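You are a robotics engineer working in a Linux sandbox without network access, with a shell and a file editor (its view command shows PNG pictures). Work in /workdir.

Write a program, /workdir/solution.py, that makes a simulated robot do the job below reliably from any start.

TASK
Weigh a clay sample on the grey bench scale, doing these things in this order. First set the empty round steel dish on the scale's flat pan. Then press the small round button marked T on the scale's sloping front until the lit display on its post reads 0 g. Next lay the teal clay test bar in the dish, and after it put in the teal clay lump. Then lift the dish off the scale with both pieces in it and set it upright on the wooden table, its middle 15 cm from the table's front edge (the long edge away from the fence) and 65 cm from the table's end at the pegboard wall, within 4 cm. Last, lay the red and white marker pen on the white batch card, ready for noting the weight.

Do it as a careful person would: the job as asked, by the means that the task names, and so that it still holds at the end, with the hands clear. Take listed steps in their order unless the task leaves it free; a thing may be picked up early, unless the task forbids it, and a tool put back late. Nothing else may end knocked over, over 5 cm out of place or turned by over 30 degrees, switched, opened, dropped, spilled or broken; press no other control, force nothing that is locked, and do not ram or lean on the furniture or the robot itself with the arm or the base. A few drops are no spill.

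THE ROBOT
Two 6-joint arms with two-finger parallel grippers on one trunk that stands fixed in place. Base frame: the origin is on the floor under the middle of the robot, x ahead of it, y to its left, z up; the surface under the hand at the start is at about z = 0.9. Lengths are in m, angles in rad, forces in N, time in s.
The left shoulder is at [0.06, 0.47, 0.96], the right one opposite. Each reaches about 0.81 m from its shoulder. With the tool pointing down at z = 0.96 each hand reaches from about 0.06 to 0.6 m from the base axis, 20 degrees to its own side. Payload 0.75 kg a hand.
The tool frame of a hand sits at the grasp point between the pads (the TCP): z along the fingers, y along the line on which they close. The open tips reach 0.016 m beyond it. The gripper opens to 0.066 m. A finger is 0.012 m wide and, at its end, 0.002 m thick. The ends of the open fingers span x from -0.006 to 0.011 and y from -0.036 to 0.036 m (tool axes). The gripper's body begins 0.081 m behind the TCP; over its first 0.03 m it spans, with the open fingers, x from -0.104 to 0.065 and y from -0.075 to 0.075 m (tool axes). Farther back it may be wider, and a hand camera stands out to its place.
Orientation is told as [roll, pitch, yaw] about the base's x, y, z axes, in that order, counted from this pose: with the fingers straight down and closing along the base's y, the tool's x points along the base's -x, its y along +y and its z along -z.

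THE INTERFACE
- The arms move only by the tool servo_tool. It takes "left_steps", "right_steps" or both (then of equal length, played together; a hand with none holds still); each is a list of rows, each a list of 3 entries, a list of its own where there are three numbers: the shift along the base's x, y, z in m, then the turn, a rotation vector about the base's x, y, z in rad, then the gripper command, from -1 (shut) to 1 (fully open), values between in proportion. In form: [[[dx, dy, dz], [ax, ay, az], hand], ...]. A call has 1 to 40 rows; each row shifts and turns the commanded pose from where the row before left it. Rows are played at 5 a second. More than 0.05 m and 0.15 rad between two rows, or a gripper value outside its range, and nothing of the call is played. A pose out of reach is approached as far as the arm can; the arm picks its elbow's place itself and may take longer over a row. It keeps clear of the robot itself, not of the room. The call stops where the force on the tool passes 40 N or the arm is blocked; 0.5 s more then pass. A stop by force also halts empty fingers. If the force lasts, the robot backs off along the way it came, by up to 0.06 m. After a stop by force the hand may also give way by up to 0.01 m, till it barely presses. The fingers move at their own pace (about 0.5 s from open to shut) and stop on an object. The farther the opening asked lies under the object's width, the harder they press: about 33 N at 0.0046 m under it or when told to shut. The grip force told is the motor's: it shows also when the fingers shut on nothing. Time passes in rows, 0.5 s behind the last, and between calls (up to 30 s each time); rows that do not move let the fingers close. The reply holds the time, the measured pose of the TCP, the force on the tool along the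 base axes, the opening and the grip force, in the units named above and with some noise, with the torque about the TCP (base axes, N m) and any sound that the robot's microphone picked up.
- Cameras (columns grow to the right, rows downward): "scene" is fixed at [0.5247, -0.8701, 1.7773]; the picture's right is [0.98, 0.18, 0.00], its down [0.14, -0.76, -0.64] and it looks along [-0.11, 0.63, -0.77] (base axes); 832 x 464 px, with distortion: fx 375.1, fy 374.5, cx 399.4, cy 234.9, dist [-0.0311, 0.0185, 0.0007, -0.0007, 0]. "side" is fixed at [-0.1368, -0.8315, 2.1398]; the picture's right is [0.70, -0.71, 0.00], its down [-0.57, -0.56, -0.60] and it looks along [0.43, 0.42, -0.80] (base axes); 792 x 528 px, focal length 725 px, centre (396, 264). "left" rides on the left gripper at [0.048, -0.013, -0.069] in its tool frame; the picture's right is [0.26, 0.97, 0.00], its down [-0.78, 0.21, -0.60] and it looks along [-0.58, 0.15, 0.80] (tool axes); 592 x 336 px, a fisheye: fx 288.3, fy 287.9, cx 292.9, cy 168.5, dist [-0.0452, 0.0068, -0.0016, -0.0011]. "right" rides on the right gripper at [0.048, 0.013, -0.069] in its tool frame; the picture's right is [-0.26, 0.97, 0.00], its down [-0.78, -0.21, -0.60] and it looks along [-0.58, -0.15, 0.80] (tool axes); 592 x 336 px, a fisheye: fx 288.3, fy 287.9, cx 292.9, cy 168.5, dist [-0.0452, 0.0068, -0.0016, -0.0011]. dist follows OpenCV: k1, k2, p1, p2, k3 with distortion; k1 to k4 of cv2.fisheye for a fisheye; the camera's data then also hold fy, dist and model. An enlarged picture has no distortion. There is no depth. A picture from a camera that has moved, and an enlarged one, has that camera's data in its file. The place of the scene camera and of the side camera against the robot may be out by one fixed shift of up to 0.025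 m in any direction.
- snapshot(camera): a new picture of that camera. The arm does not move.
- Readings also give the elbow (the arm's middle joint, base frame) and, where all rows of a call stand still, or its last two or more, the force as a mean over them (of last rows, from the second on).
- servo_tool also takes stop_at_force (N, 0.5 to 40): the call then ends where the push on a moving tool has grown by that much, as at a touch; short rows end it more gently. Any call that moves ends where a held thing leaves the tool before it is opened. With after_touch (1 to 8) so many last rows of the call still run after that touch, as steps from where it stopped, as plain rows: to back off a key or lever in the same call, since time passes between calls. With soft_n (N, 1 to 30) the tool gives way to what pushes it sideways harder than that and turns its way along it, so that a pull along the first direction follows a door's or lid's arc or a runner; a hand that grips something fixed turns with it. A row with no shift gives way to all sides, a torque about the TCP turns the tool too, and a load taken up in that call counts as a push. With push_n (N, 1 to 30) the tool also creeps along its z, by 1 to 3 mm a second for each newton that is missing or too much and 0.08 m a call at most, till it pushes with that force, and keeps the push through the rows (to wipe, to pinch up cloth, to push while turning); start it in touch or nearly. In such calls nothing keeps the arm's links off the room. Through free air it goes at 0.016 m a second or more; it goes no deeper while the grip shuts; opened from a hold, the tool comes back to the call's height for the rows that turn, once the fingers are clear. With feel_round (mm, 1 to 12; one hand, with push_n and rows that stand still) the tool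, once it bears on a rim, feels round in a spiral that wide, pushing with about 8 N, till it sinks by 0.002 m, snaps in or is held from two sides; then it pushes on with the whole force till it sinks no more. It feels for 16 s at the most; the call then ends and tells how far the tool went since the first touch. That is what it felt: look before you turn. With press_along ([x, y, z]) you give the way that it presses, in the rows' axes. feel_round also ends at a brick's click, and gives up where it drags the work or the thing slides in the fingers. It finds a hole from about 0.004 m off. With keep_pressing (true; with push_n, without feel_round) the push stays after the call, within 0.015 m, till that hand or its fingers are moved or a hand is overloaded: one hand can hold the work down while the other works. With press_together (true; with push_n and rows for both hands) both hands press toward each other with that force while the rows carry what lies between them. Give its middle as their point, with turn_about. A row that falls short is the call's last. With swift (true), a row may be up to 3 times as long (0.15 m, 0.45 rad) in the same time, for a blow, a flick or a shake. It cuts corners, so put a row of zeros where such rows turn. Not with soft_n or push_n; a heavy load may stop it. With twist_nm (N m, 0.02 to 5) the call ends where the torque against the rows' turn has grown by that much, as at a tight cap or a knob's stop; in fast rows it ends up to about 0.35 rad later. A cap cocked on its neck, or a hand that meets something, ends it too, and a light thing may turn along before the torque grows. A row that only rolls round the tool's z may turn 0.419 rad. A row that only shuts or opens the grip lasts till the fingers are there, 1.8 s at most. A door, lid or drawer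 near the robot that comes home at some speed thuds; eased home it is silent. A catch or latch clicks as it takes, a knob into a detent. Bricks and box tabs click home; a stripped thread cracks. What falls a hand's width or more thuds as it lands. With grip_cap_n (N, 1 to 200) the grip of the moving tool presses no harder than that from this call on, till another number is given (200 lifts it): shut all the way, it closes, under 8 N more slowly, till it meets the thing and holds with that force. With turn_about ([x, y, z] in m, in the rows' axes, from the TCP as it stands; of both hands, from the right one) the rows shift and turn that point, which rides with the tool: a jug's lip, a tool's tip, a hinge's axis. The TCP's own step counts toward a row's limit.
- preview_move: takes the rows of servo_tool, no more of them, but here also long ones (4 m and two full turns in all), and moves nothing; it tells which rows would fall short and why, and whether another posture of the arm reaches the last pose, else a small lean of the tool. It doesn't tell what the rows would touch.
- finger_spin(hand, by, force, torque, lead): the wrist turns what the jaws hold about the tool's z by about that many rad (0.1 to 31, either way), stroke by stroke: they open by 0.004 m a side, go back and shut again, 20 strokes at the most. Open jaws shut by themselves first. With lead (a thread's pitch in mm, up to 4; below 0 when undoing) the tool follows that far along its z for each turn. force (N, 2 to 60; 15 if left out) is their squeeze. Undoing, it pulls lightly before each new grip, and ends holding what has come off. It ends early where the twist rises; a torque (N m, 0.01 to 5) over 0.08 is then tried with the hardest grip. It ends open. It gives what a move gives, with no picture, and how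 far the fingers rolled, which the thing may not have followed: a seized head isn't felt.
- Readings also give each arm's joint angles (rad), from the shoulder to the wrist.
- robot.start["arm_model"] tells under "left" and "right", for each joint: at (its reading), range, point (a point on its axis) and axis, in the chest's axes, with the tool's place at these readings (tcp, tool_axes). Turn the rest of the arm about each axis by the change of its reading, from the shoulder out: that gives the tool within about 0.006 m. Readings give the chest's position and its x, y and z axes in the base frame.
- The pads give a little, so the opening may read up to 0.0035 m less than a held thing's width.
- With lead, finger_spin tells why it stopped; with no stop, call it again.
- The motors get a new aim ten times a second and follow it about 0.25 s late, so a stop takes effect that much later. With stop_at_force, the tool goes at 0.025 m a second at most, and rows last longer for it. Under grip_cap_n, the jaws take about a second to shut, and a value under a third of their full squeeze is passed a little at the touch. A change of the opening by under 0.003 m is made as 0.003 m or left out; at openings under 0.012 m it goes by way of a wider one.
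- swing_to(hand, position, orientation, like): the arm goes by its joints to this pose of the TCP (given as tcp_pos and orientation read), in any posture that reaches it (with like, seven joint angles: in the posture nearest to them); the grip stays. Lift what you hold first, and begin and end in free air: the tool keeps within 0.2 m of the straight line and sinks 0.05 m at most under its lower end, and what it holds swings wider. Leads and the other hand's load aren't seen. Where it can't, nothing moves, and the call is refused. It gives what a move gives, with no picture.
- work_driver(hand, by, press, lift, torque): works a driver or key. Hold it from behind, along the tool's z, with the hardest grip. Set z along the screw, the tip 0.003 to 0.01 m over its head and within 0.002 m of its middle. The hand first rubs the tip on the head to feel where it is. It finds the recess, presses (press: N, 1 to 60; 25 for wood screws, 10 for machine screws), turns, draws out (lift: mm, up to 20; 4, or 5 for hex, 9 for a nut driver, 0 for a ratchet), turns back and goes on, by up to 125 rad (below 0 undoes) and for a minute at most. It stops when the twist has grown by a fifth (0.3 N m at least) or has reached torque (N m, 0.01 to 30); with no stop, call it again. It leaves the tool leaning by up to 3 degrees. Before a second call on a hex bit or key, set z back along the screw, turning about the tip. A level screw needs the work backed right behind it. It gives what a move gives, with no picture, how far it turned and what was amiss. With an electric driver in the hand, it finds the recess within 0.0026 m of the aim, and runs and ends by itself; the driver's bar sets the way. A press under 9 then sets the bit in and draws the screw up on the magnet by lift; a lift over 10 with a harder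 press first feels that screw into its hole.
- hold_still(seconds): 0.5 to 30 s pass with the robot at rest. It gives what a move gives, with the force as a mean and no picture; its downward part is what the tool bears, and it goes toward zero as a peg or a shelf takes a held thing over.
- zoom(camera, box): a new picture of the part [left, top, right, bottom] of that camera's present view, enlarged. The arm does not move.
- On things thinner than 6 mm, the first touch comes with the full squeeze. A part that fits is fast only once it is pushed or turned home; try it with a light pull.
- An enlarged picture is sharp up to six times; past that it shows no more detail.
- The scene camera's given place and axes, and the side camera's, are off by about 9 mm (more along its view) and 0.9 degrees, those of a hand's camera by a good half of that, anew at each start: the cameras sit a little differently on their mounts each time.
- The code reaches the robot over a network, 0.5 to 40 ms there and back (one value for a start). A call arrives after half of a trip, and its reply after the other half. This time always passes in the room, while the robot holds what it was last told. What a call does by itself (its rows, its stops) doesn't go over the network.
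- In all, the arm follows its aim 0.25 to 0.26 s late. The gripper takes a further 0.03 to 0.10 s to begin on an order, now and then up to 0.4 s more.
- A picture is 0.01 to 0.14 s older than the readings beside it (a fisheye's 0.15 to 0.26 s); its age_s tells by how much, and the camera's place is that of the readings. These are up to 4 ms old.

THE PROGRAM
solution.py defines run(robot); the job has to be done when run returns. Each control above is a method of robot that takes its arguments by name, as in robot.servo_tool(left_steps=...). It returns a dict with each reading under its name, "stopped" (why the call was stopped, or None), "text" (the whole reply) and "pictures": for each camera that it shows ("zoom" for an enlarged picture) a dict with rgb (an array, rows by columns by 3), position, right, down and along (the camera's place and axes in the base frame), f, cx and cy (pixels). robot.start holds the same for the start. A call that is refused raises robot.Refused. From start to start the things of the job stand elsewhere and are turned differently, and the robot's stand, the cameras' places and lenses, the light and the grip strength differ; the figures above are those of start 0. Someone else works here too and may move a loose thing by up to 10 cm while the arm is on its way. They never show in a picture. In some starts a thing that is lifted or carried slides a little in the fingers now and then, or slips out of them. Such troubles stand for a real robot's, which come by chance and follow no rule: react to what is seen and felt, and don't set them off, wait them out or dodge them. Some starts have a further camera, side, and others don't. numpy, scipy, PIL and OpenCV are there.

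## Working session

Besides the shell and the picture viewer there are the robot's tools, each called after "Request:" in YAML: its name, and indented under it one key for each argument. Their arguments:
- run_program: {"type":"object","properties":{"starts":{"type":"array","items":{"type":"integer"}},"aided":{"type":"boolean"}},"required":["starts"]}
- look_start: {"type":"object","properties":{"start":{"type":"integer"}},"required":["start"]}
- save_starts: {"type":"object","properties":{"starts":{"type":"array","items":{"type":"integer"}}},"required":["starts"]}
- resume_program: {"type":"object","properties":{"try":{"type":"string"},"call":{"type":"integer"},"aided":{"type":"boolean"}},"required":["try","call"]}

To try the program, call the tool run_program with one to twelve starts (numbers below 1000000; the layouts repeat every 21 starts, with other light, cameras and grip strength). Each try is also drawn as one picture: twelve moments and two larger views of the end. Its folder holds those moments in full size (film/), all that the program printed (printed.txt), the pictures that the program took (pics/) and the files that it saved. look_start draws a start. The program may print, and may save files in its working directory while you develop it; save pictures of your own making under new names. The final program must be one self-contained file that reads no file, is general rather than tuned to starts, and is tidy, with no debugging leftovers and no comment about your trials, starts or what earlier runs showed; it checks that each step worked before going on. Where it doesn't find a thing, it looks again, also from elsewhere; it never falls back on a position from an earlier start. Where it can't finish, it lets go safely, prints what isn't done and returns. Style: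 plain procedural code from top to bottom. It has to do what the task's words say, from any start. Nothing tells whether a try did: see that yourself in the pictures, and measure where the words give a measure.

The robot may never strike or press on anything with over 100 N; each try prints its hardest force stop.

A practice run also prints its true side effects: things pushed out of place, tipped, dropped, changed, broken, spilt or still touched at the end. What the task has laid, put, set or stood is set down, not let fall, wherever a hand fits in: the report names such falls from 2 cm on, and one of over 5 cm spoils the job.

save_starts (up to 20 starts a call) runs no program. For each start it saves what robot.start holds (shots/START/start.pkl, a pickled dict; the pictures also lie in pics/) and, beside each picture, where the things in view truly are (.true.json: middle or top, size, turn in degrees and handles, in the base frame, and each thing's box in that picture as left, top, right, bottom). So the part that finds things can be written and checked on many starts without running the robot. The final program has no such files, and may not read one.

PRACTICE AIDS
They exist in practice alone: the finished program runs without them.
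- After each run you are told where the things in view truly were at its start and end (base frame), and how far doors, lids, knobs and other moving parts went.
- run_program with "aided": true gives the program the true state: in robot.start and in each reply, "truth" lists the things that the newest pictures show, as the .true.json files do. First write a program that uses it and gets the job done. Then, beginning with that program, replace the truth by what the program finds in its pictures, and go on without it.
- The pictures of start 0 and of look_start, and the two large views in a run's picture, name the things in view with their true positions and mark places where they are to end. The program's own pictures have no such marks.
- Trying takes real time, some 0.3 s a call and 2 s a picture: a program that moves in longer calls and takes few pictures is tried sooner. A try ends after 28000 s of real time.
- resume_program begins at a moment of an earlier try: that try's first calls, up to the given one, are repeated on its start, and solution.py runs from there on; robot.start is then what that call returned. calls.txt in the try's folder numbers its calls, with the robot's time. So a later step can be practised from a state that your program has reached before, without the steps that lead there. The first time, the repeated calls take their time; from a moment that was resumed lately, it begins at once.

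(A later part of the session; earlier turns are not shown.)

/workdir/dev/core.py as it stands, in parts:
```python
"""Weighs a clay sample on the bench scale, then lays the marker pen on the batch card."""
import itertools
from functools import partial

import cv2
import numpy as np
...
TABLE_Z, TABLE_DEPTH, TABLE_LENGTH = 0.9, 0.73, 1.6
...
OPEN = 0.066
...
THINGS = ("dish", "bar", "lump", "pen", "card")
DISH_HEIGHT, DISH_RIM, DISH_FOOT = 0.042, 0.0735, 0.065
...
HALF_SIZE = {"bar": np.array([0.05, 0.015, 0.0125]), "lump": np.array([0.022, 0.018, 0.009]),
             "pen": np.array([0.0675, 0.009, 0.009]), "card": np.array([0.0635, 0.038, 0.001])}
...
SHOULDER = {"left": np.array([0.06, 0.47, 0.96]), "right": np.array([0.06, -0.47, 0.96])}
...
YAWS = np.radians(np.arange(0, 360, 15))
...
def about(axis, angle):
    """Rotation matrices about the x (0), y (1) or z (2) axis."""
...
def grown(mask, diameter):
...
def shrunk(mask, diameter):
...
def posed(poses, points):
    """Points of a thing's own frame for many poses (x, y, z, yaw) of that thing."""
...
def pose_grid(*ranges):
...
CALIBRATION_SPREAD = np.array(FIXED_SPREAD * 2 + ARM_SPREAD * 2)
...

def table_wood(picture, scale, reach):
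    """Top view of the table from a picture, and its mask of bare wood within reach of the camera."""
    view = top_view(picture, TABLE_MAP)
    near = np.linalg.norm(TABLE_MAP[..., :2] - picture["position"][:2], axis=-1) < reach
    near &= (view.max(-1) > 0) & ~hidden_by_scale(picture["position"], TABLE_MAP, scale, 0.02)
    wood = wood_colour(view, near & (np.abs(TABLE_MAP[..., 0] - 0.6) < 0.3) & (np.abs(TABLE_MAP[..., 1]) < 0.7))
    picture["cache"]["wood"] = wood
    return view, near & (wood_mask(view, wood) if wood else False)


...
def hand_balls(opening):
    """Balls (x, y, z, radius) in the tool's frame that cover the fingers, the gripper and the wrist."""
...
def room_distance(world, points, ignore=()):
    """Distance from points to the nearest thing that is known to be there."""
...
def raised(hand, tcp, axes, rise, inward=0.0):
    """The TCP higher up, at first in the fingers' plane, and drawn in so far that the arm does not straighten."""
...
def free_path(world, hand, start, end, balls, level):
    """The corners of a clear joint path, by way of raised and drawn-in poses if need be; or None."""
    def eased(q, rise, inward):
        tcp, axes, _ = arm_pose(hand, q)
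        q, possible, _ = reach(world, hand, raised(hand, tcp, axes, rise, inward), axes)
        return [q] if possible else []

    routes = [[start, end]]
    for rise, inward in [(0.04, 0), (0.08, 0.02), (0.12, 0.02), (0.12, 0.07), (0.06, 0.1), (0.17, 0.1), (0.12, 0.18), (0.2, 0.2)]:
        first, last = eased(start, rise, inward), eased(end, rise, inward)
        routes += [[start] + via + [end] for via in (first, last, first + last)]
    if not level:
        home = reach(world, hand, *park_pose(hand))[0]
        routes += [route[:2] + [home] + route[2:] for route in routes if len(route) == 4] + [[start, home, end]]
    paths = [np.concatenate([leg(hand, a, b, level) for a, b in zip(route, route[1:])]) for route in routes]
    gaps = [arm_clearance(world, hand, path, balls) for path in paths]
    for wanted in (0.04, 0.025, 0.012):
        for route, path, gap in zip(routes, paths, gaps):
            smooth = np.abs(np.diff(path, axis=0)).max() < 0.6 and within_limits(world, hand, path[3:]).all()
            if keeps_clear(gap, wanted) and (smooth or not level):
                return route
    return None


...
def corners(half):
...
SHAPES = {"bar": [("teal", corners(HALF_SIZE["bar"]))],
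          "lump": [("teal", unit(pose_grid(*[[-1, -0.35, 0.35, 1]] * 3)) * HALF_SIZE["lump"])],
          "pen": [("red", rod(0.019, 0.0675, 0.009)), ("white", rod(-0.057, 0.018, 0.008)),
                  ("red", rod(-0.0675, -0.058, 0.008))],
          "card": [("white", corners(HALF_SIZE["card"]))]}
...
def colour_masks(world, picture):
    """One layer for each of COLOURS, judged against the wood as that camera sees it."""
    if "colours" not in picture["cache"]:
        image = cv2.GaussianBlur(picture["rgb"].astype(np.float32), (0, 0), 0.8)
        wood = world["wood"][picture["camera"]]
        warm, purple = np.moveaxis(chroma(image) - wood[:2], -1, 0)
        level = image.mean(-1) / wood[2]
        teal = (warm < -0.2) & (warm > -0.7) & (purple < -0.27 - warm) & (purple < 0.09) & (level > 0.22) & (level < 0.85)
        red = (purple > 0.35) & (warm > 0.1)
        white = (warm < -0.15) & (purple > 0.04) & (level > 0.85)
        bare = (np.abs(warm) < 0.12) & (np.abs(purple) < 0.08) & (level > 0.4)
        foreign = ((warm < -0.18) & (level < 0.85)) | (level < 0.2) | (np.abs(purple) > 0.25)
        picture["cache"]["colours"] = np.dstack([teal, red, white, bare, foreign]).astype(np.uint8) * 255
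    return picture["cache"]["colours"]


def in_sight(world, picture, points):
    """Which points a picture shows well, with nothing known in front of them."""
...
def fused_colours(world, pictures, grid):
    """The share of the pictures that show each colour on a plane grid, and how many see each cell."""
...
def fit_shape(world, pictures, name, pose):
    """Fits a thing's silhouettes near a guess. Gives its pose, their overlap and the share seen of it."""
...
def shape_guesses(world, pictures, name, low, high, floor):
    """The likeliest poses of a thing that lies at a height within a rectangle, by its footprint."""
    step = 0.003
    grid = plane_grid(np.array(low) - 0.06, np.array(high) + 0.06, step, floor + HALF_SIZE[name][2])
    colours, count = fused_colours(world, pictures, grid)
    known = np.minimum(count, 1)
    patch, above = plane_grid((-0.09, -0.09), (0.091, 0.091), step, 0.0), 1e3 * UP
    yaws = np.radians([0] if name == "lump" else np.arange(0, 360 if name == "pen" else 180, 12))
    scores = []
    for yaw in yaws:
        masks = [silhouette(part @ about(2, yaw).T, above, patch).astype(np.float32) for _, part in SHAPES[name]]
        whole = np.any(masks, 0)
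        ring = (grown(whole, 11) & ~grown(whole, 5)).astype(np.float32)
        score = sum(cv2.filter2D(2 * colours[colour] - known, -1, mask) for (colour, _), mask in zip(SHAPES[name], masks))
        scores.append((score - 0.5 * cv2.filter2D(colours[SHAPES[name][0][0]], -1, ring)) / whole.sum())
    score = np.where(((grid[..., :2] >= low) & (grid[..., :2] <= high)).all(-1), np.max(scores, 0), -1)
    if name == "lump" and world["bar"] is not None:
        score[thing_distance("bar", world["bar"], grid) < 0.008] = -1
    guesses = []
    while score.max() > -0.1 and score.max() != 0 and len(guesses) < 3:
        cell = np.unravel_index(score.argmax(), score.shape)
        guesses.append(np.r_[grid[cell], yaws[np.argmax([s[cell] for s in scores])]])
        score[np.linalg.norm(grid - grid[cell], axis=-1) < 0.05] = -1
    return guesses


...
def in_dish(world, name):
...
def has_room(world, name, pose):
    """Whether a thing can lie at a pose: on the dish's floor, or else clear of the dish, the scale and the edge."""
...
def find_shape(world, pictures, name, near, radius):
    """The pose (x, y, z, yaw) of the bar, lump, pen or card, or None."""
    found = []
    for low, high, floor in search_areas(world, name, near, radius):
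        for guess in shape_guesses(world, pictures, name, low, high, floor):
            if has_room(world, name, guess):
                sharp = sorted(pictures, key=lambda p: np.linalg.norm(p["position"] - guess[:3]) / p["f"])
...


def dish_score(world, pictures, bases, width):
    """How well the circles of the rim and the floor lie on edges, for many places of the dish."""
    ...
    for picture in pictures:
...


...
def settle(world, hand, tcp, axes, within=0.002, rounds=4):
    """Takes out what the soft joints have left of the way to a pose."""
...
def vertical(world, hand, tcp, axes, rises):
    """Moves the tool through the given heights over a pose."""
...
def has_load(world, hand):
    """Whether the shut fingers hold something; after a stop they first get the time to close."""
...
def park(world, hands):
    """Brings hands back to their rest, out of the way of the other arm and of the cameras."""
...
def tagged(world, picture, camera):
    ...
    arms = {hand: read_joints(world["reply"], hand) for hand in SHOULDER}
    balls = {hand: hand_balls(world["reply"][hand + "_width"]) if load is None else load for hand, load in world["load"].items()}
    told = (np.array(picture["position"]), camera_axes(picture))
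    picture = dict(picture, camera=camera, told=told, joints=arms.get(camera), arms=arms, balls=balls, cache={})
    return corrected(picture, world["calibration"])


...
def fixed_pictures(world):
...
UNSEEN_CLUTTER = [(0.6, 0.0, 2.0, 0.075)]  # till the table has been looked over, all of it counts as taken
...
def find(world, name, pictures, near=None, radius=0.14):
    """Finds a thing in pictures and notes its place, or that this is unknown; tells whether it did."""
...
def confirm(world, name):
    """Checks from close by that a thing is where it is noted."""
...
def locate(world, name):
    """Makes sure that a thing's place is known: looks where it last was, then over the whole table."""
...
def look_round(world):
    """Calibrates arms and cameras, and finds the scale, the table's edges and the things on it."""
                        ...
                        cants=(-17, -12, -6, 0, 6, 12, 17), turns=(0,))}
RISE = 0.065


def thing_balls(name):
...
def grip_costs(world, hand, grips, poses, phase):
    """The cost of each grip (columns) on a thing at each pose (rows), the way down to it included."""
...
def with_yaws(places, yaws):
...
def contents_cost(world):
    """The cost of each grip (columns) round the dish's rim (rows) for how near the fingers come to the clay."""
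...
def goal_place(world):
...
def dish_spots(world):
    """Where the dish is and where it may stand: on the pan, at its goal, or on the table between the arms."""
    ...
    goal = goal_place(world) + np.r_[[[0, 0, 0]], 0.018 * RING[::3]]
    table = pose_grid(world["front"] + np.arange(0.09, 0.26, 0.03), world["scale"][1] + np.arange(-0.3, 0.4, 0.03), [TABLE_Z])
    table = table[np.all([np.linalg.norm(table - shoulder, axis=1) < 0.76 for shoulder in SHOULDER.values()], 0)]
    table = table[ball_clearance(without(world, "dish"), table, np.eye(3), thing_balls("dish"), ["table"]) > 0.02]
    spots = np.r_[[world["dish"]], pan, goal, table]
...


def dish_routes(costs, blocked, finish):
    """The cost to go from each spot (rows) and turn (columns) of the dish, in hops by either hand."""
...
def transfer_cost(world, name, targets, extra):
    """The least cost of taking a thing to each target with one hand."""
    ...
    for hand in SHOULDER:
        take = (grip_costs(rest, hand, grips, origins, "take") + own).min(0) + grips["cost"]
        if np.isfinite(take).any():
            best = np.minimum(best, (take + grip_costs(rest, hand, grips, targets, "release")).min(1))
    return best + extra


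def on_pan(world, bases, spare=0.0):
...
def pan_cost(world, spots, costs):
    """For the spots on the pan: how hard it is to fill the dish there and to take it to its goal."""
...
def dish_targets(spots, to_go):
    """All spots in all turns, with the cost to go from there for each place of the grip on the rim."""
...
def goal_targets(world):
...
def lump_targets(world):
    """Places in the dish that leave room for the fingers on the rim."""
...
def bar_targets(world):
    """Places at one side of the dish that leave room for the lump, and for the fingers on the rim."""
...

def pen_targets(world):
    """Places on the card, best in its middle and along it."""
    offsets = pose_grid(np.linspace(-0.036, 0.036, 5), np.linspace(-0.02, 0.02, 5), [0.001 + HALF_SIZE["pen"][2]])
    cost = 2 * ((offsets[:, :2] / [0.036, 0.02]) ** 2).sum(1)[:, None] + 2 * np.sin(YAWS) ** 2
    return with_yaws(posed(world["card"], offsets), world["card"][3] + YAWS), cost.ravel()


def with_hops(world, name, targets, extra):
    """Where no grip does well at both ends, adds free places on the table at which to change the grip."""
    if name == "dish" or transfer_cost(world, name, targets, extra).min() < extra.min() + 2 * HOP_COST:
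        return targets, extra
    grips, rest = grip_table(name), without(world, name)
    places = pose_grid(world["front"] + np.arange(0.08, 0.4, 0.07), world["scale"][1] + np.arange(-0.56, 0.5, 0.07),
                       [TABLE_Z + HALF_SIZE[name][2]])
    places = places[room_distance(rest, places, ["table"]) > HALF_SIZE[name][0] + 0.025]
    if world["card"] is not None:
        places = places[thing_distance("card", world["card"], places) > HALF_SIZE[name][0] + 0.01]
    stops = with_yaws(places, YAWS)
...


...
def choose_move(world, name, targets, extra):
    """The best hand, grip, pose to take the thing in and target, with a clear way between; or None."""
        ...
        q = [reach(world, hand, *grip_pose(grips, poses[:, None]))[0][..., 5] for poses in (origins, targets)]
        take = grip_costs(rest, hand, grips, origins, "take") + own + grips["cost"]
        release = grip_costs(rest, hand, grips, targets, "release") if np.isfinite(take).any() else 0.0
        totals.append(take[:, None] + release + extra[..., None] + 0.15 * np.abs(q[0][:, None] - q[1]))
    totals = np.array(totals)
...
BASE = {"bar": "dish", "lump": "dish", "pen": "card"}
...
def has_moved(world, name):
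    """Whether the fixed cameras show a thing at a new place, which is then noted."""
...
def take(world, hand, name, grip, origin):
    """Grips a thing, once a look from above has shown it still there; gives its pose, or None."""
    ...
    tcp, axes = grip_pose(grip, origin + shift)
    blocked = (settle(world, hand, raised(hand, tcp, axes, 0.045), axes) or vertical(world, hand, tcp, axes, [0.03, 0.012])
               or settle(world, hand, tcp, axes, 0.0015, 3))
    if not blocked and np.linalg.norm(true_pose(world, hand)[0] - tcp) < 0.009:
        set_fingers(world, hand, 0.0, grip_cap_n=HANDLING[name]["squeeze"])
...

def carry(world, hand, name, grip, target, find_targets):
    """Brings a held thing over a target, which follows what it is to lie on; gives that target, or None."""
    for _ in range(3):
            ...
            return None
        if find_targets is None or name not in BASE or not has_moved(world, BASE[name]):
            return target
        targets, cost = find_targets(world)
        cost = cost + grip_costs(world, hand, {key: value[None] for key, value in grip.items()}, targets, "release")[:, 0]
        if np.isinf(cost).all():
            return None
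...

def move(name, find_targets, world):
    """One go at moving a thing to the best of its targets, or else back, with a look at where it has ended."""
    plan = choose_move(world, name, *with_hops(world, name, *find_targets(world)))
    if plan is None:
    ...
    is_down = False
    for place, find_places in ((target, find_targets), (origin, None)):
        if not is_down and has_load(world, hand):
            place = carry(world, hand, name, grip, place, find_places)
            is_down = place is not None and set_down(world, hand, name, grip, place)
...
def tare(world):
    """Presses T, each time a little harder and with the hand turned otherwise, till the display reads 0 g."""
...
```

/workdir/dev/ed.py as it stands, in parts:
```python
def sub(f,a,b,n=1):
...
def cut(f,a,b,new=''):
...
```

```bash
cd /workdir/dev; for r in 021_start0 021_start4 024_start900002; do echo == $r; grep -n "pen\|card" ../runs/$r/notes.txt | tail -12 | cut -c1-260 | sed 's/ \+/ /g'; done
```

```text
== 021_start0
23: 54 503s find (from 54) card [ 0.6974 -0.525 0.901 1.4402] err mm [4.4 7. ] yaw -0 TRUE [0.693, -0.532, 0.901] yaw 83.0 tilt 0
137:220 1241s find (from 220) pen [ 0.556 -0.615 0.909 2.8993] err mm [5. 5.] yaw 0 TRUE [0.551, -0.62, 0.909] yaw 166.0 tilt 0
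138:220 1242s choose_move (from 220) pen right tilt 27 roll 0 tcp [-0.0011 0. 0.0109] stretch 0.447/0.568 from [ 0.556 -0.615 0.909 6.0409 0. ] to [ 0.6974 -0.525 0.911 6.4143 0. ]
141:228 1262s find (from 228) pen None TRUE [0.551, -0.62, 0.909] yaw 166.0 tilt 0
142:228 1263s find (from 228) pen None TRUE [0.551, -0.62, 0.909] yaw 166.0 tilt 0
143:228 1263s has_moved (from 224) ('pen', False)
149:240 1292s find (from 240) card [ 0.7056 -0.5534 0.901 1.5659] err mm [ 3.6 28.6] yaw -0 TRUE [0.702, -0.582, 0.901] yaw 90.0 tilt 0
150:240 1292s has_moved (from 236) ('card', False)
160:252 1346s find (from 252) pen [ 0.6972 -0.5274 0.909 3.2616] err mm [4.2 6.6] yaw -0 TRUE [0.693, -0.534, 0.911] yaw -173.0 tilt 0
161:252 1346s find (from 252) card [ 0.7053 -0.5757 0.901 1.5757] err mm [3.3 8.3] yaw 0 TRUE [0.702, -0.584, 0.901] yaw 90.0 tilt 0
164:257 1365s find (from 257) pen [ 0.6983 -0.5278 0.909 3.2616] err mm [5.3 6.2] yaw -0 TRUE [0.693, -0.534, 0.911] yaw -173.0 tilt 0
165:257 1365s find (from 257) card [ 0.7063 -0.5771 0.901 1.5757] err mm [4.3 6.9] yaw 0 TRUE [0.702, -0.584, 0.901] yaw 90.0 tilt 0
== 021_start4
22: 55 512s find (from 55) pen [ 0.5964 -0.518 0.909 0.3317] err mm [ 6.4 -3. ] yaw 0 TRUE [0.59, -0.515, 0.909] yaw 19.0 tilt 0
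23: 55 521s find (from 55) card [ 0.8148 -0.3855 0.901 0.458 ] err mm [ 8.8 -4.5] yaw -1 TRUE [0.806, -0.381, 0.901] yaw 27.0 tilt 0
188:289 1390s find (from 289) pen [ 0.5957 -0.5171 0.909 0.3248] err mm [ 5.7 -2.1] yaw -0 TRUE [0.59, -0.515, 0.909] yaw 19.0 tilt 0
189:289 1395s choose_move (from 289) pen right tilt 43 roll 0 tcp [-0.0328 0. 0.0102] stretch 0.403/0.568 from [ 0.5957 -0.5171 0.909 0.3248 0. ] to [ 0.7825 -0.4014 0.911 6.4794 0. ]
192:297 1427s find (from 297) pen [ 0.5968 -0.5198 0.909 0.378 ] err mm [ 6.8 -4.8] yaw 3 TRUE [0.59, -0.515, 0.909] yaw 19.0 tilt 0
193:297 1427s has_moved (from 293) ('pen', False)
199:308 1464s find (from 308) card [ 0.8138 -0.3886 0.901 0.4477] err mm [ 7.8 -7.6] yaw -1 TRUE [0.806, -0.381, 0.901] yaw 27.0 tilt 0
200:308 1464s has_moved (from 304) ('card', False)
210:321 1521s find (from 321) pen [ 0.7838 -0.4016 0.909 0.1922] err mm [ 9.8 -3.6] yaw 0 TRUE [0.774, -0.398, 0.911] yaw 11.0 tilt 0
211:321 1522s find (from 321) card [ 0.8172 -0.3846 0.901 0.458 ] err mm [10.2 -3.6] yaw -1 TRUE [0.807, -0.381, 0.901] yaw 27.0 tilt 0
214:326 1538s find (from 326) pen [ 0.7828 -0.4037 0.909 0.1835] err mm [ 8.8 -5.7] yaw -0 TRUE [0.774, -0.398, 0.911] yaw 11.0 tilt 0
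215:326 1538s find (from 326) card [ 0.8145 -0.3867 0.901 0.4736] err mm [ 7.5 -5.7] yaw 0 TRUE [0.807, -0.381, 0.901] yaw 27.0 tilt 0
== 024_start900002
176:273 1125s find (from 273) pen None TRUE [0.644, -0.518, 0.909] yaw -150.0 tilt 0
177:273 1125s has_moved (from 271) ('pen', False)
183:287 1161s find (from 287) card None TRUE [0.796, -0.438, 0.901] yaw -90.0 tilt 0
184:287 1162s find (from 287) card [ 0.7995 -0.4756 0.901 1.5555] err mm [ 3.5 -37.6] yaw -1 TRUE [0.796, -0.438, 0.901] yaw -90.0 tilt 0
185:287 1162s has_moved (from 285) ('card', True)
187:290 1168s find (from 290) card None TRUE [0.796, -0.438, 0.901] yaw -90.0 tilt 0
188:290 1168s find (from 290) card None TRUE [0.796, -0.438, 0.901] yaw -90.0 tilt 0
189:290 1168s has_moved (from 288) ('card', False)
199:301 1219s find (from 301) pen [ 0.7917 -0.476 0.909 3.152 ] err mm [ 4.7 -5. ] yaw -1 TRUE [0.787, -0.471, 0.911] yaw -178.0 tilt 0
200:301 1219s find (from 301) card [ 0.7989 -0.4427 0.901 1.5814] err mm [ 2.9 -3.7] yaw -0 TRUE [0.796, -0.439, 0.901] yaw -89.0 tilt 0
203:304 1230s find (from 304) pen [ 0.7931 -0.4779 0.909 3.1675] err mm [ 6.1 -6.9] yaw -1 TRUE [0.787, -0.471, 0.911] yaw -178.0 tilt 0
204:304 1231s find (from 304) card [ 0.8 -0.4452 0.901 1.5659] err mm [ 4. -6.2] yaw -1 TRUE [0.796, -0.439, 0.901] yaw -89.0 tilt 0
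```

```bash
cd /workdir/dev; cat > parts/90_job.py <<'EOF'
# ---------------------------------------------------------------- the job

DISH_ON_PAN = "set the dish on the pan"
ZERO = "set the display to 0 g"
BAR_IN_DISH = "lay the bar in the dish"
LUMP_IN_DISH = "put the lump in the dish"
DISH_ON_TABLE = "set the dish on the table"
PEN_ON_CARD = "lay the pen on the card"

# The things whose places a step needs; the last of them is the one that it moves.
NEEDS = {DISH_ON_PAN: ["dish"], ZERO: [], BAR_IN_DISH: ["dish", "bar"], LUMP_IN_DISH: ["dish", "lump"],
         DISH_ON_TABLE: ["dish"], PEN_ON_CARD: ["card", "pen"]}
MOST_GOES = {DISH_ON_PAN: 6, ZERO: 2, BAR_IN_DISH: 7, LUMP_IN_DISH: 7, DISH_ON_TABLE: 8, PEN_ON_CARD: 7}


def is_done(world, step):
    """Checks a step by where its things were last seen; what has fallen still has to be set down."""
    if step == ZERO:
        return world["tared"]
    if NEEDS[step][-1] in world["fallen"]:
        return False
    if step == DISH_ON_PAN:
        return on_pan(world, world["dish"], 0.03 if world["tared"] else 0.0)
    if step == BAR_IN_DISH:
        ends = posed(world["bar"], corners(HALF_SIZE["bar"]))
        return (np.linalg.norm(ends[:, :2] - world["dish"][:2], axis=1) < DISH_RIM).all()
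    if step == LUMP_IN_DISH:
        return in_dish(world, "lump")
    if step == DISH_ON_TABLE:
        return np.linalg.norm(world["dish"] - goal_place(world)) < 0.027
    offset = (world["pen"][:3] - world["card"][:3]) @ about(2, world["card"][3])
    return (np.abs(offset[:2]) < PEN_LEEWAY + 0.007).all()


def set_dish_on_pan(world):
    """Moves the dish, from hand to hand if need be, to a spot on the pan where it can be filled."""
    for _ in range(4):
        spots, costs = dish_spots(world)
        finish = pan_cost(world, spots, costs)
        to_go = dish_routes(costs, contents_cost(world), finish)
        if finish[0] < to_go[0, 0] + 3 and "dish" not in world["fallen"]:
            return
        move(world, "dish", *dish_targets(spots, to_go))
        if not locate(world, "dish"):
            return


def work_on(world, step):
    if step == DISH_ON_PAN:
        set_dish_on_pan(world)
    elif step == ZERO:
        tare(world)
    elif step == DISH_ON_TABLE:
        move(world, "dish", *goal_targets(world))
    else:
        name = NEEDS[step][-1]
        move(world, name, *with_hops(world, name, *laying_targets(world, name)))


def all_found(world, step):
    return all(world[name] is not None for name in NEEDS[step])


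def open_steps(world, steps):
    """The steps from the first one on that is not done, or whose things are not to be found."""
    for k, step in enumerate(steps):
        if not all(locate(world, name) for name in NEEDS[step]) or not is_done(world, step):
            return steps[k:]
    return []


def work_through(world, steps):
    """Works on the first step that is not done, till all are; gives the steps that it had to give up."""
    goes = dict(MOST_GOES)
    left = open_steps(world, steps)
    while left and goes[left[0]] and all_found(world, left[0]):
        step = left[0]
        goes[step] -= 1
        for name in NEEDS[step]:
            confirm(world, name)
        if open_steps(world, steps)[:1] == [step] and all_found(world, step):
            work_on(world, step)
        left = open_steps(world, steps)
    return left


def look_again(world):
    """With the hands clear, forgets the place of whatever the fixed cameras do not show there."""
    park(world, SHOULDER)
    pictures = fixed_pictures(world)
    for name in ("dish", "pen", "card"):
        find(world, name, pictures, world[name], 0.01)


def do_job(world):
    """Does the steps in their order; gives those that are not done."""
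    if not look_round(world):
        return list(NEEDS)
    left = work_through(world, [DISH_ON_PAN, ZERO, BAR_IN_DISH, LUMP_IN_DISH])
    if left:
        return left + [DISH_ON_TABLE, PEN_ON_CARD]
    lasting = [BAR_IN_DISH, LUMP_IN_DISH, DISH_ON_TABLE, PEN_ON_CARD]
    left = work_through(world, lasting)
    if left:
        return left
    look_again(world)
    return work_through(world, lasting)


def run(robot):
    world = dict.fromkeys(THINGS)
    world.update(robot=robot, reply=robot.start, calibration=np.zeros(len(CALIBRATION_SPREAD)),
                 opening=dict.fromkeys(SHOULDER, OPEN), load=dict.fromkeys(SHOULDER),
                 wood={}, last={}, clutter=UNSEEN_CLUTTER,
                 fallen=set(), failed={name: [] for name in THINGS}, tared=False)
    left = do_job(world)
    park(world, SHOULDER)
    print("Not done: " + "; ".join(left) + "." if left else "The job is done.")
EOF
cat > _e.py <<'EOF'
from ed import *
sub('00_head.py','import itertools\nfrom functools import partial\n','import itertools\n')
sub('00_head.py','"""Weighs a clay sample on the bench scale, then lays the marker pen on the batch card."""',
'''"""Weighs a clay sample on the bench scale, then lays the marker pen on the batch card.

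The job itself is at the end of the file. All that is known of the room is kept in one dict, world.
A thing's pose is (x, y, z, yaw) in the base frame, with a cant as a fifth figure where it is held.
"""''')
# planning
sub('80_plan.py','RISE = 0.065\n','RISE = 0.065\nPEN_LEEWAY = np.array([0.036, 0.02])  # how far the pen may be laid from the card\'s middle, along it and across\n')
cut('80_plan.py','def pen_targets','def with_hops','''def pen_targets(world):
    """Places on the card, best in its middle and along it."""
    offsets = pose_grid(*np.linspace(-PEN_LEEWAY, PEN_LEEWAY, 5).T, [0.001 + HALF_SIZE["pen"][2]])
    cost = 2 * ((offsets[:, :2] / PEN_LEEWAY) ** 2).sum(1)[:, None] + 2 * np.sin(YAWS) ** 2
    return with_yaws(posed(world["card"], offsets), world["card"][3] + YAWS), cost.ravel()


def laying_targets(world, name):
    """The poses in which the bar, the lump or the pen may be laid, and their cost."""
    if name == "bar":
        return bar_targets(world)
    if name == "lump":
        return lump_targets(world)
    return pen_targets(world)


''')
sub('80_plan.py','if name == "dish" or transfer_cost(world, name, targets, extra)','if transfer_cost(world, name, targets, extra)')
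sub('80_plan.py','''    table = pose_grid(world["front"] + np.arange(0.09, 0.26, 0.03), world["scale"][1] + np.arange(-0.3, 0.4, 0.03), [TABLE_Z])
''','''    table = pose_grid(world["front"] + np.arange(0.09, 0.26, 0.03), world["scale"][1] + np.arange(-0.3, 0.4, 0.03),
                      [TABLE_Z])
''')
sub('80_plan.py','''        take = (grip_costs(rest, hand, grips, origins, "take") + own).min(0) + grips["cost"]
        if np.isfinite(take).any():
            best = np.minimum(best, (take + grip_costs''','''        taking = (grip_costs(rest, hand, grips, origins, "take") + own).min(0) + grips["cost"]
        if np.isfinite(taking).any():
            best = np.minimum(best, (taking + grip_costs''')
sub('80_plan.py','''        take = grip_costs(rest, hand, grips, origins, "take") + own + grips["cost"]
        release = grip_costs(rest, hand, grips, targets, "release") if np.isfinite(take).any() else 0.0
        totals.append(take[:, None]''','''        taking = grip_costs(rest, hand, grips, origins, "take") + own + grips["cost"]
        release = grip_costs(rest, hand, grips, targets, "release") if np.isfinite(taking).any() else 0.0
        totals.append(taking[:, None]''')
# acting
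sub('85_act.py','''    blocked = (settle(world, hand, raised(hand, tcp, axes, 0.045), axes) or vertical(world, hand, tcp, axes, [0.03, 0.012])
               or settle''','''    blocked = (settle(world, hand, raised(hand, tcp, axes, 0.045), axes)
               or vertical(world, hand, tcp, axes, [0.03, 0.012])
               or settle''')
sub('85_act.py','''def carry(world, hand, name, grip, target, find_targets):
    """Brings a held thing over a target, which follows what it is to lie on; gives that target, or None."""''',
'''def carry(world, hand, name, grip, target, base):
    """Brings a held thing over a target, which follows the base that it is to lie on; gives that target, or None."""''')
sub('85_act.py','''        if find_targets is None or name not in BASE or not has_moved(world, BASE[name]):
            return target
        targets, cost = find_targets(world)
        cost = cost + grip_costs(world, hand, {key: value[None] for key, value in grip.items()}, targets, "release")[:, 0]
''','''        if base is None or not has_moved(world, base):
            return target
        targets, cost = laying_targets(world, name)
        grips = {key: value[None] for key, value in grip.items()}
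        cost = cost + grip_costs(world, hand, grips, targets, "release")[:, 0]
''')
sub('85_act.py','def move(name, find_targets, world):','def move(world, name, targets, cost):')
sub('85_act.py','choose_move(world, name, *with_hops(world, name, *find_targets(world)))','choose_move(world, name, targets, cost)')
sub('85_act.py','''    for place, find_places in ((target, find_targets), (origin, None)):
        if not is_down and has_load(world, hand):
            place = carry(world, hand, name, grip, place, find_places)''','''    for place, base in ((target, BASE.get(name)), (origin, None)):
        if not is_down and has_load(world, hand):
            place = carry(world, hand, name, grip, place, base)''')
# long lines and shadowed names
sub('30_cal.py','''def table_wood(picture, scale, reach):
    """Top view of the table from a picture, and its mask of bare wood within reach of the camera."""''','''def table_wood(picture, scale, radius):
    """Top view of the table from a picture, and its mask of bare wood within a radius of the camera."""''')
sub('30_cal.py','axis=-1) < reach\n','axis=-1) < radius\n')
sub('50_clear.py','''(0.06, 0.1), (0.17, 0.1), (0.12, 0.18), (0.2, 0.2)]:''','''(0.06, 0.1), (0.17, 0.1),
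                         (0.12, 0.18), (0.2, 0.2)]:''')
sub('55_find.py','''        teal = (warm < -0.2) & (warm > -0.7) & (purple < -0.27 - warm) & (purple < 0.09) & (level > 0.22) & (level < 0.85)
''','''        teal = (warm < -0.2) & (warm > -0.7) & (purple < -0.27 - warm) & (purple < 0.09)
        teal &= (level > 0.22) & (level < 0.85)
''')
sub('55_find.py','''        score = sum(cv2.filter2D(2 * colours[colour] - known, -1, mask) for (colour, _), mask in zip(SHAPES[name], masks))
''','''        score = sum(cv2.filter2D(2 * colours[colour] - known, -1, mask)
                    for (colour, _), mask in zip(SHAPES[name], masks))
''')
cut('55_find.py','            if has_room(world, name, guess):','def dish_score','''            if not has_room(world, name, guess):
                continue
            marks = posed(guess, corners(HALF_SIZE[name]) / 2)
            sharp = sorted(pictures, key=lambda p: np.linalg.norm(p["position"] - guess[:3]) / p["f"])
            sharp = [p for p in sharp if in_sight(world, p, marks).mean() > 0.4]
            pose, overlap, share = fit_shape(world, sharp[:3], name, guess)
            if min(overlap, share) > 0.55 and has_room(world, name, pose):
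                found.append((overlap, pose))
    return max(found, key=lambda f: f[0])[1] if found else None


''')
cut('55_find.py','    colours, count = fused_colours(world, pictures, grid)\n    other =',None,'''    colours, _ = fused_colours(world, pictures, grid)
    unknown = shrunk(grown(colours["foreign"] > 0.6, 5), 5)
    unknown &= room_distance(dict(world, clutter=[]), grid, ["table"]) > 0.035
    if world["dish"] is not None:
        unknown &= np.linalg.norm(grid - world["dish"], axis=-1) > DISH_RIM
    contours, _ = cv2.findContours(shrunk(unknown, 4).astype(np.uint8), cv2.RETR_EXTERNAL, cv2.CHAIN_APPROX_NONE)
    circles = [cv2.minEnclosingCircle(contour) for contour in contours if cv2.contourArea(contour) > 12]
    return [(*grid[int(row), int(column), :2], min(0.004 * radius + 0.012, 0.08), 0.085)
            for (column, row), radius in circles]


''')
sub('60_move.py','''    balls = {hand: hand_balls(world["reply"][hand + "_width"]) if load is None else load for hand, load in world["load"].items()}
''','''    balls = {hand: hand_balls(world["reply"][hand + "_width"]) if load is None else load
             for hand, load in world["load"].items()}
''')
s=open('parts/25_scale.py').read().lstrip('\n'); open('parts/25_scale.py','w').write('# ---------------------------------------------------------------- finding the scale\n\n'+s)
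EOF
python _e.py; ./build.sh; python lint.py core.py; grep -n -B3 -A1 '^# -----' core.py | head -80
```

```text
unused top: []
blank lines at 280
lambdas [326, 327, 331, 379, 959, 1198, 1830, 478, 917, 922, 957]
9-import numpy as np
10-from scipy.spatial.transform import Rotation
11-
12:# ---------------------------------------------------------------- sizes of the things (m)
13-
--
31-HALF_SIZE = {"bar": np.array([0.05, 0.015, 0.0125]), "lump": np.array([0.022, 0.018, 0.009]),
32-             "pen": np.array([0.0675, 0.009, 0.009]), "card": np.array([0.0635, 0.038, 0.001])}
33-
34:# ---------------------------------------------------------------- arm kinematics
35-
--
113-    return about(2, heading) @ about(1, -np.asarray(tilt, float)) @ DOWN @ about(2, roll)
114-
115-
116:# ---------------------------------------------------------------- pictures
117-
--
256-    return pose, scores.max()
257-
258-
259:# ---------------------------------------------------------------- finding the scale
260-
--
331-    return max((search_scale(picture) for picture in pictures), key=lambda f: f[1])
332-
333-
334:# ---------------------------------------------------------------- calibration on the wood's grain
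335-# Each hand picture is matched to the grain that the fixed cameras see. One fit then gives the
--
537-    return calibration, agreeing
538-
539-
540:# ---------------------------------------------------------------- keeping clear
541-
--
705-    return SHOULDER[hand] + [0.19, 0.0, 0.18], DOWN
706-
707-
708:# ---------------------------------------------------------------- finding things in pictures
709-
--
996-            for (column, row), radius in circles]
997-
998-
999:# ---------------------------------------------------------------- moving and looking
1000-
--
1136-    return [snapshot(world, camera) for camera in world["robot"].start["pictures"] if camera not in SHOULDER]
1137-
1138-
1139:# ---------------------------------------------------------------- first look round
1140-
--
1299-    return True
1300-
1301-
1302:# ---------------------------------------------------------------- choosing grips and places
1303-
--
1615-    return None
1616-
1617-
1618:# ---------------------------------------------------------------- taking, carrying and setting down
1619-
--
1761-    check_round(world, hand, world["last"][name])
1762-
1763-
1764:# ---------------------------------------------------------------- setting the scale to zero
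1765-
--
1841-        world["tared"] = True
1842-
1843-
1844:# ---------------------------------------------------------------- the job
1845-
```

```bash
cd /workdir/dev; sed -n 255,285p core.py | cat -A | cut -c1-80 | grep -n '^\$$' | head -20; sed -n 256,262p core.py; sed -n 276,286p core.py; head -c 300 parts/25_scale.py
```

```text
3:$
4:$
6:$
9:$
10:$
13:$
14:$
27:$
28:$
29:$
    return pose, scores.max()


# ---------------------------------------------------------------- finding the scale

def to_scale(scale, points):
    return (points - [scale[0], scale[1], TABLE_Z]) @ about(2, scale[2])
        for k in range(3):
            a, b = [inverse[..., k] * np.float32(side - eye[k]) for side in (low[k] - margin, high[k] + margin)]
            enter, leave = np.maximum(enter, np.minimum(a, b)), np.minimum(leave, np.maximum(a, b))
        hidden |= enter < leave
    return hidden



def scale_outline(eye):
    """The scale's edges, in its own frame, that can be seen from an eye in that frame."""
    lines = [rectangle(-0.114, 0.114, -0.159, 0.159, 0.101), rectangle(-0.2, 0.13, -0.151, 0.151, 0.012),
# ---------------------------------------------------------------- finding the scale

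def to_scale(scale, points):
    return (points - [scale[0], scale[1], TABLE_Z]) @ about(2, scale[2])


def from_scale(scale, points):
    return np.asarray(points) @ about(2, scale[2]).T + [scale[0], scale[1], TAB
```

```bash
cd /workdir/dev; cat > _e.py <<'EOF'
from ed import *
sub('25_scale.py','    return hidden\n\n\n\n','    return hidden\n\n\n')
sub('90_job.py','''    for _ in range(4):
        spots, costs = dish_spots(world)''','''    world["tared"] = world["tared"] and in_dish(world, "bar")
    for _ in range(4):
        spots, costs = dish_spots(world)''')
EOF
python _e.py; ./build.sh; python lint.py core.py; cp core.py ../solution.py; tail -5 ../solution.py
```

```text
unused top: []
lambdas [325, 326, 330, 378, 958, 1197, 1829, 477, 916, 921, 956]
                 wood={}, last={}, clutter=UNSEEN_CLUTTER,
                 fallen=set(), failed={name: [] for name in THINGS}, tared=False)
    left = do_job(world)
    park(world, SHOULDER)
    print("Not done: " + "; ".join(left) + "." if left else "The job is done.")
```

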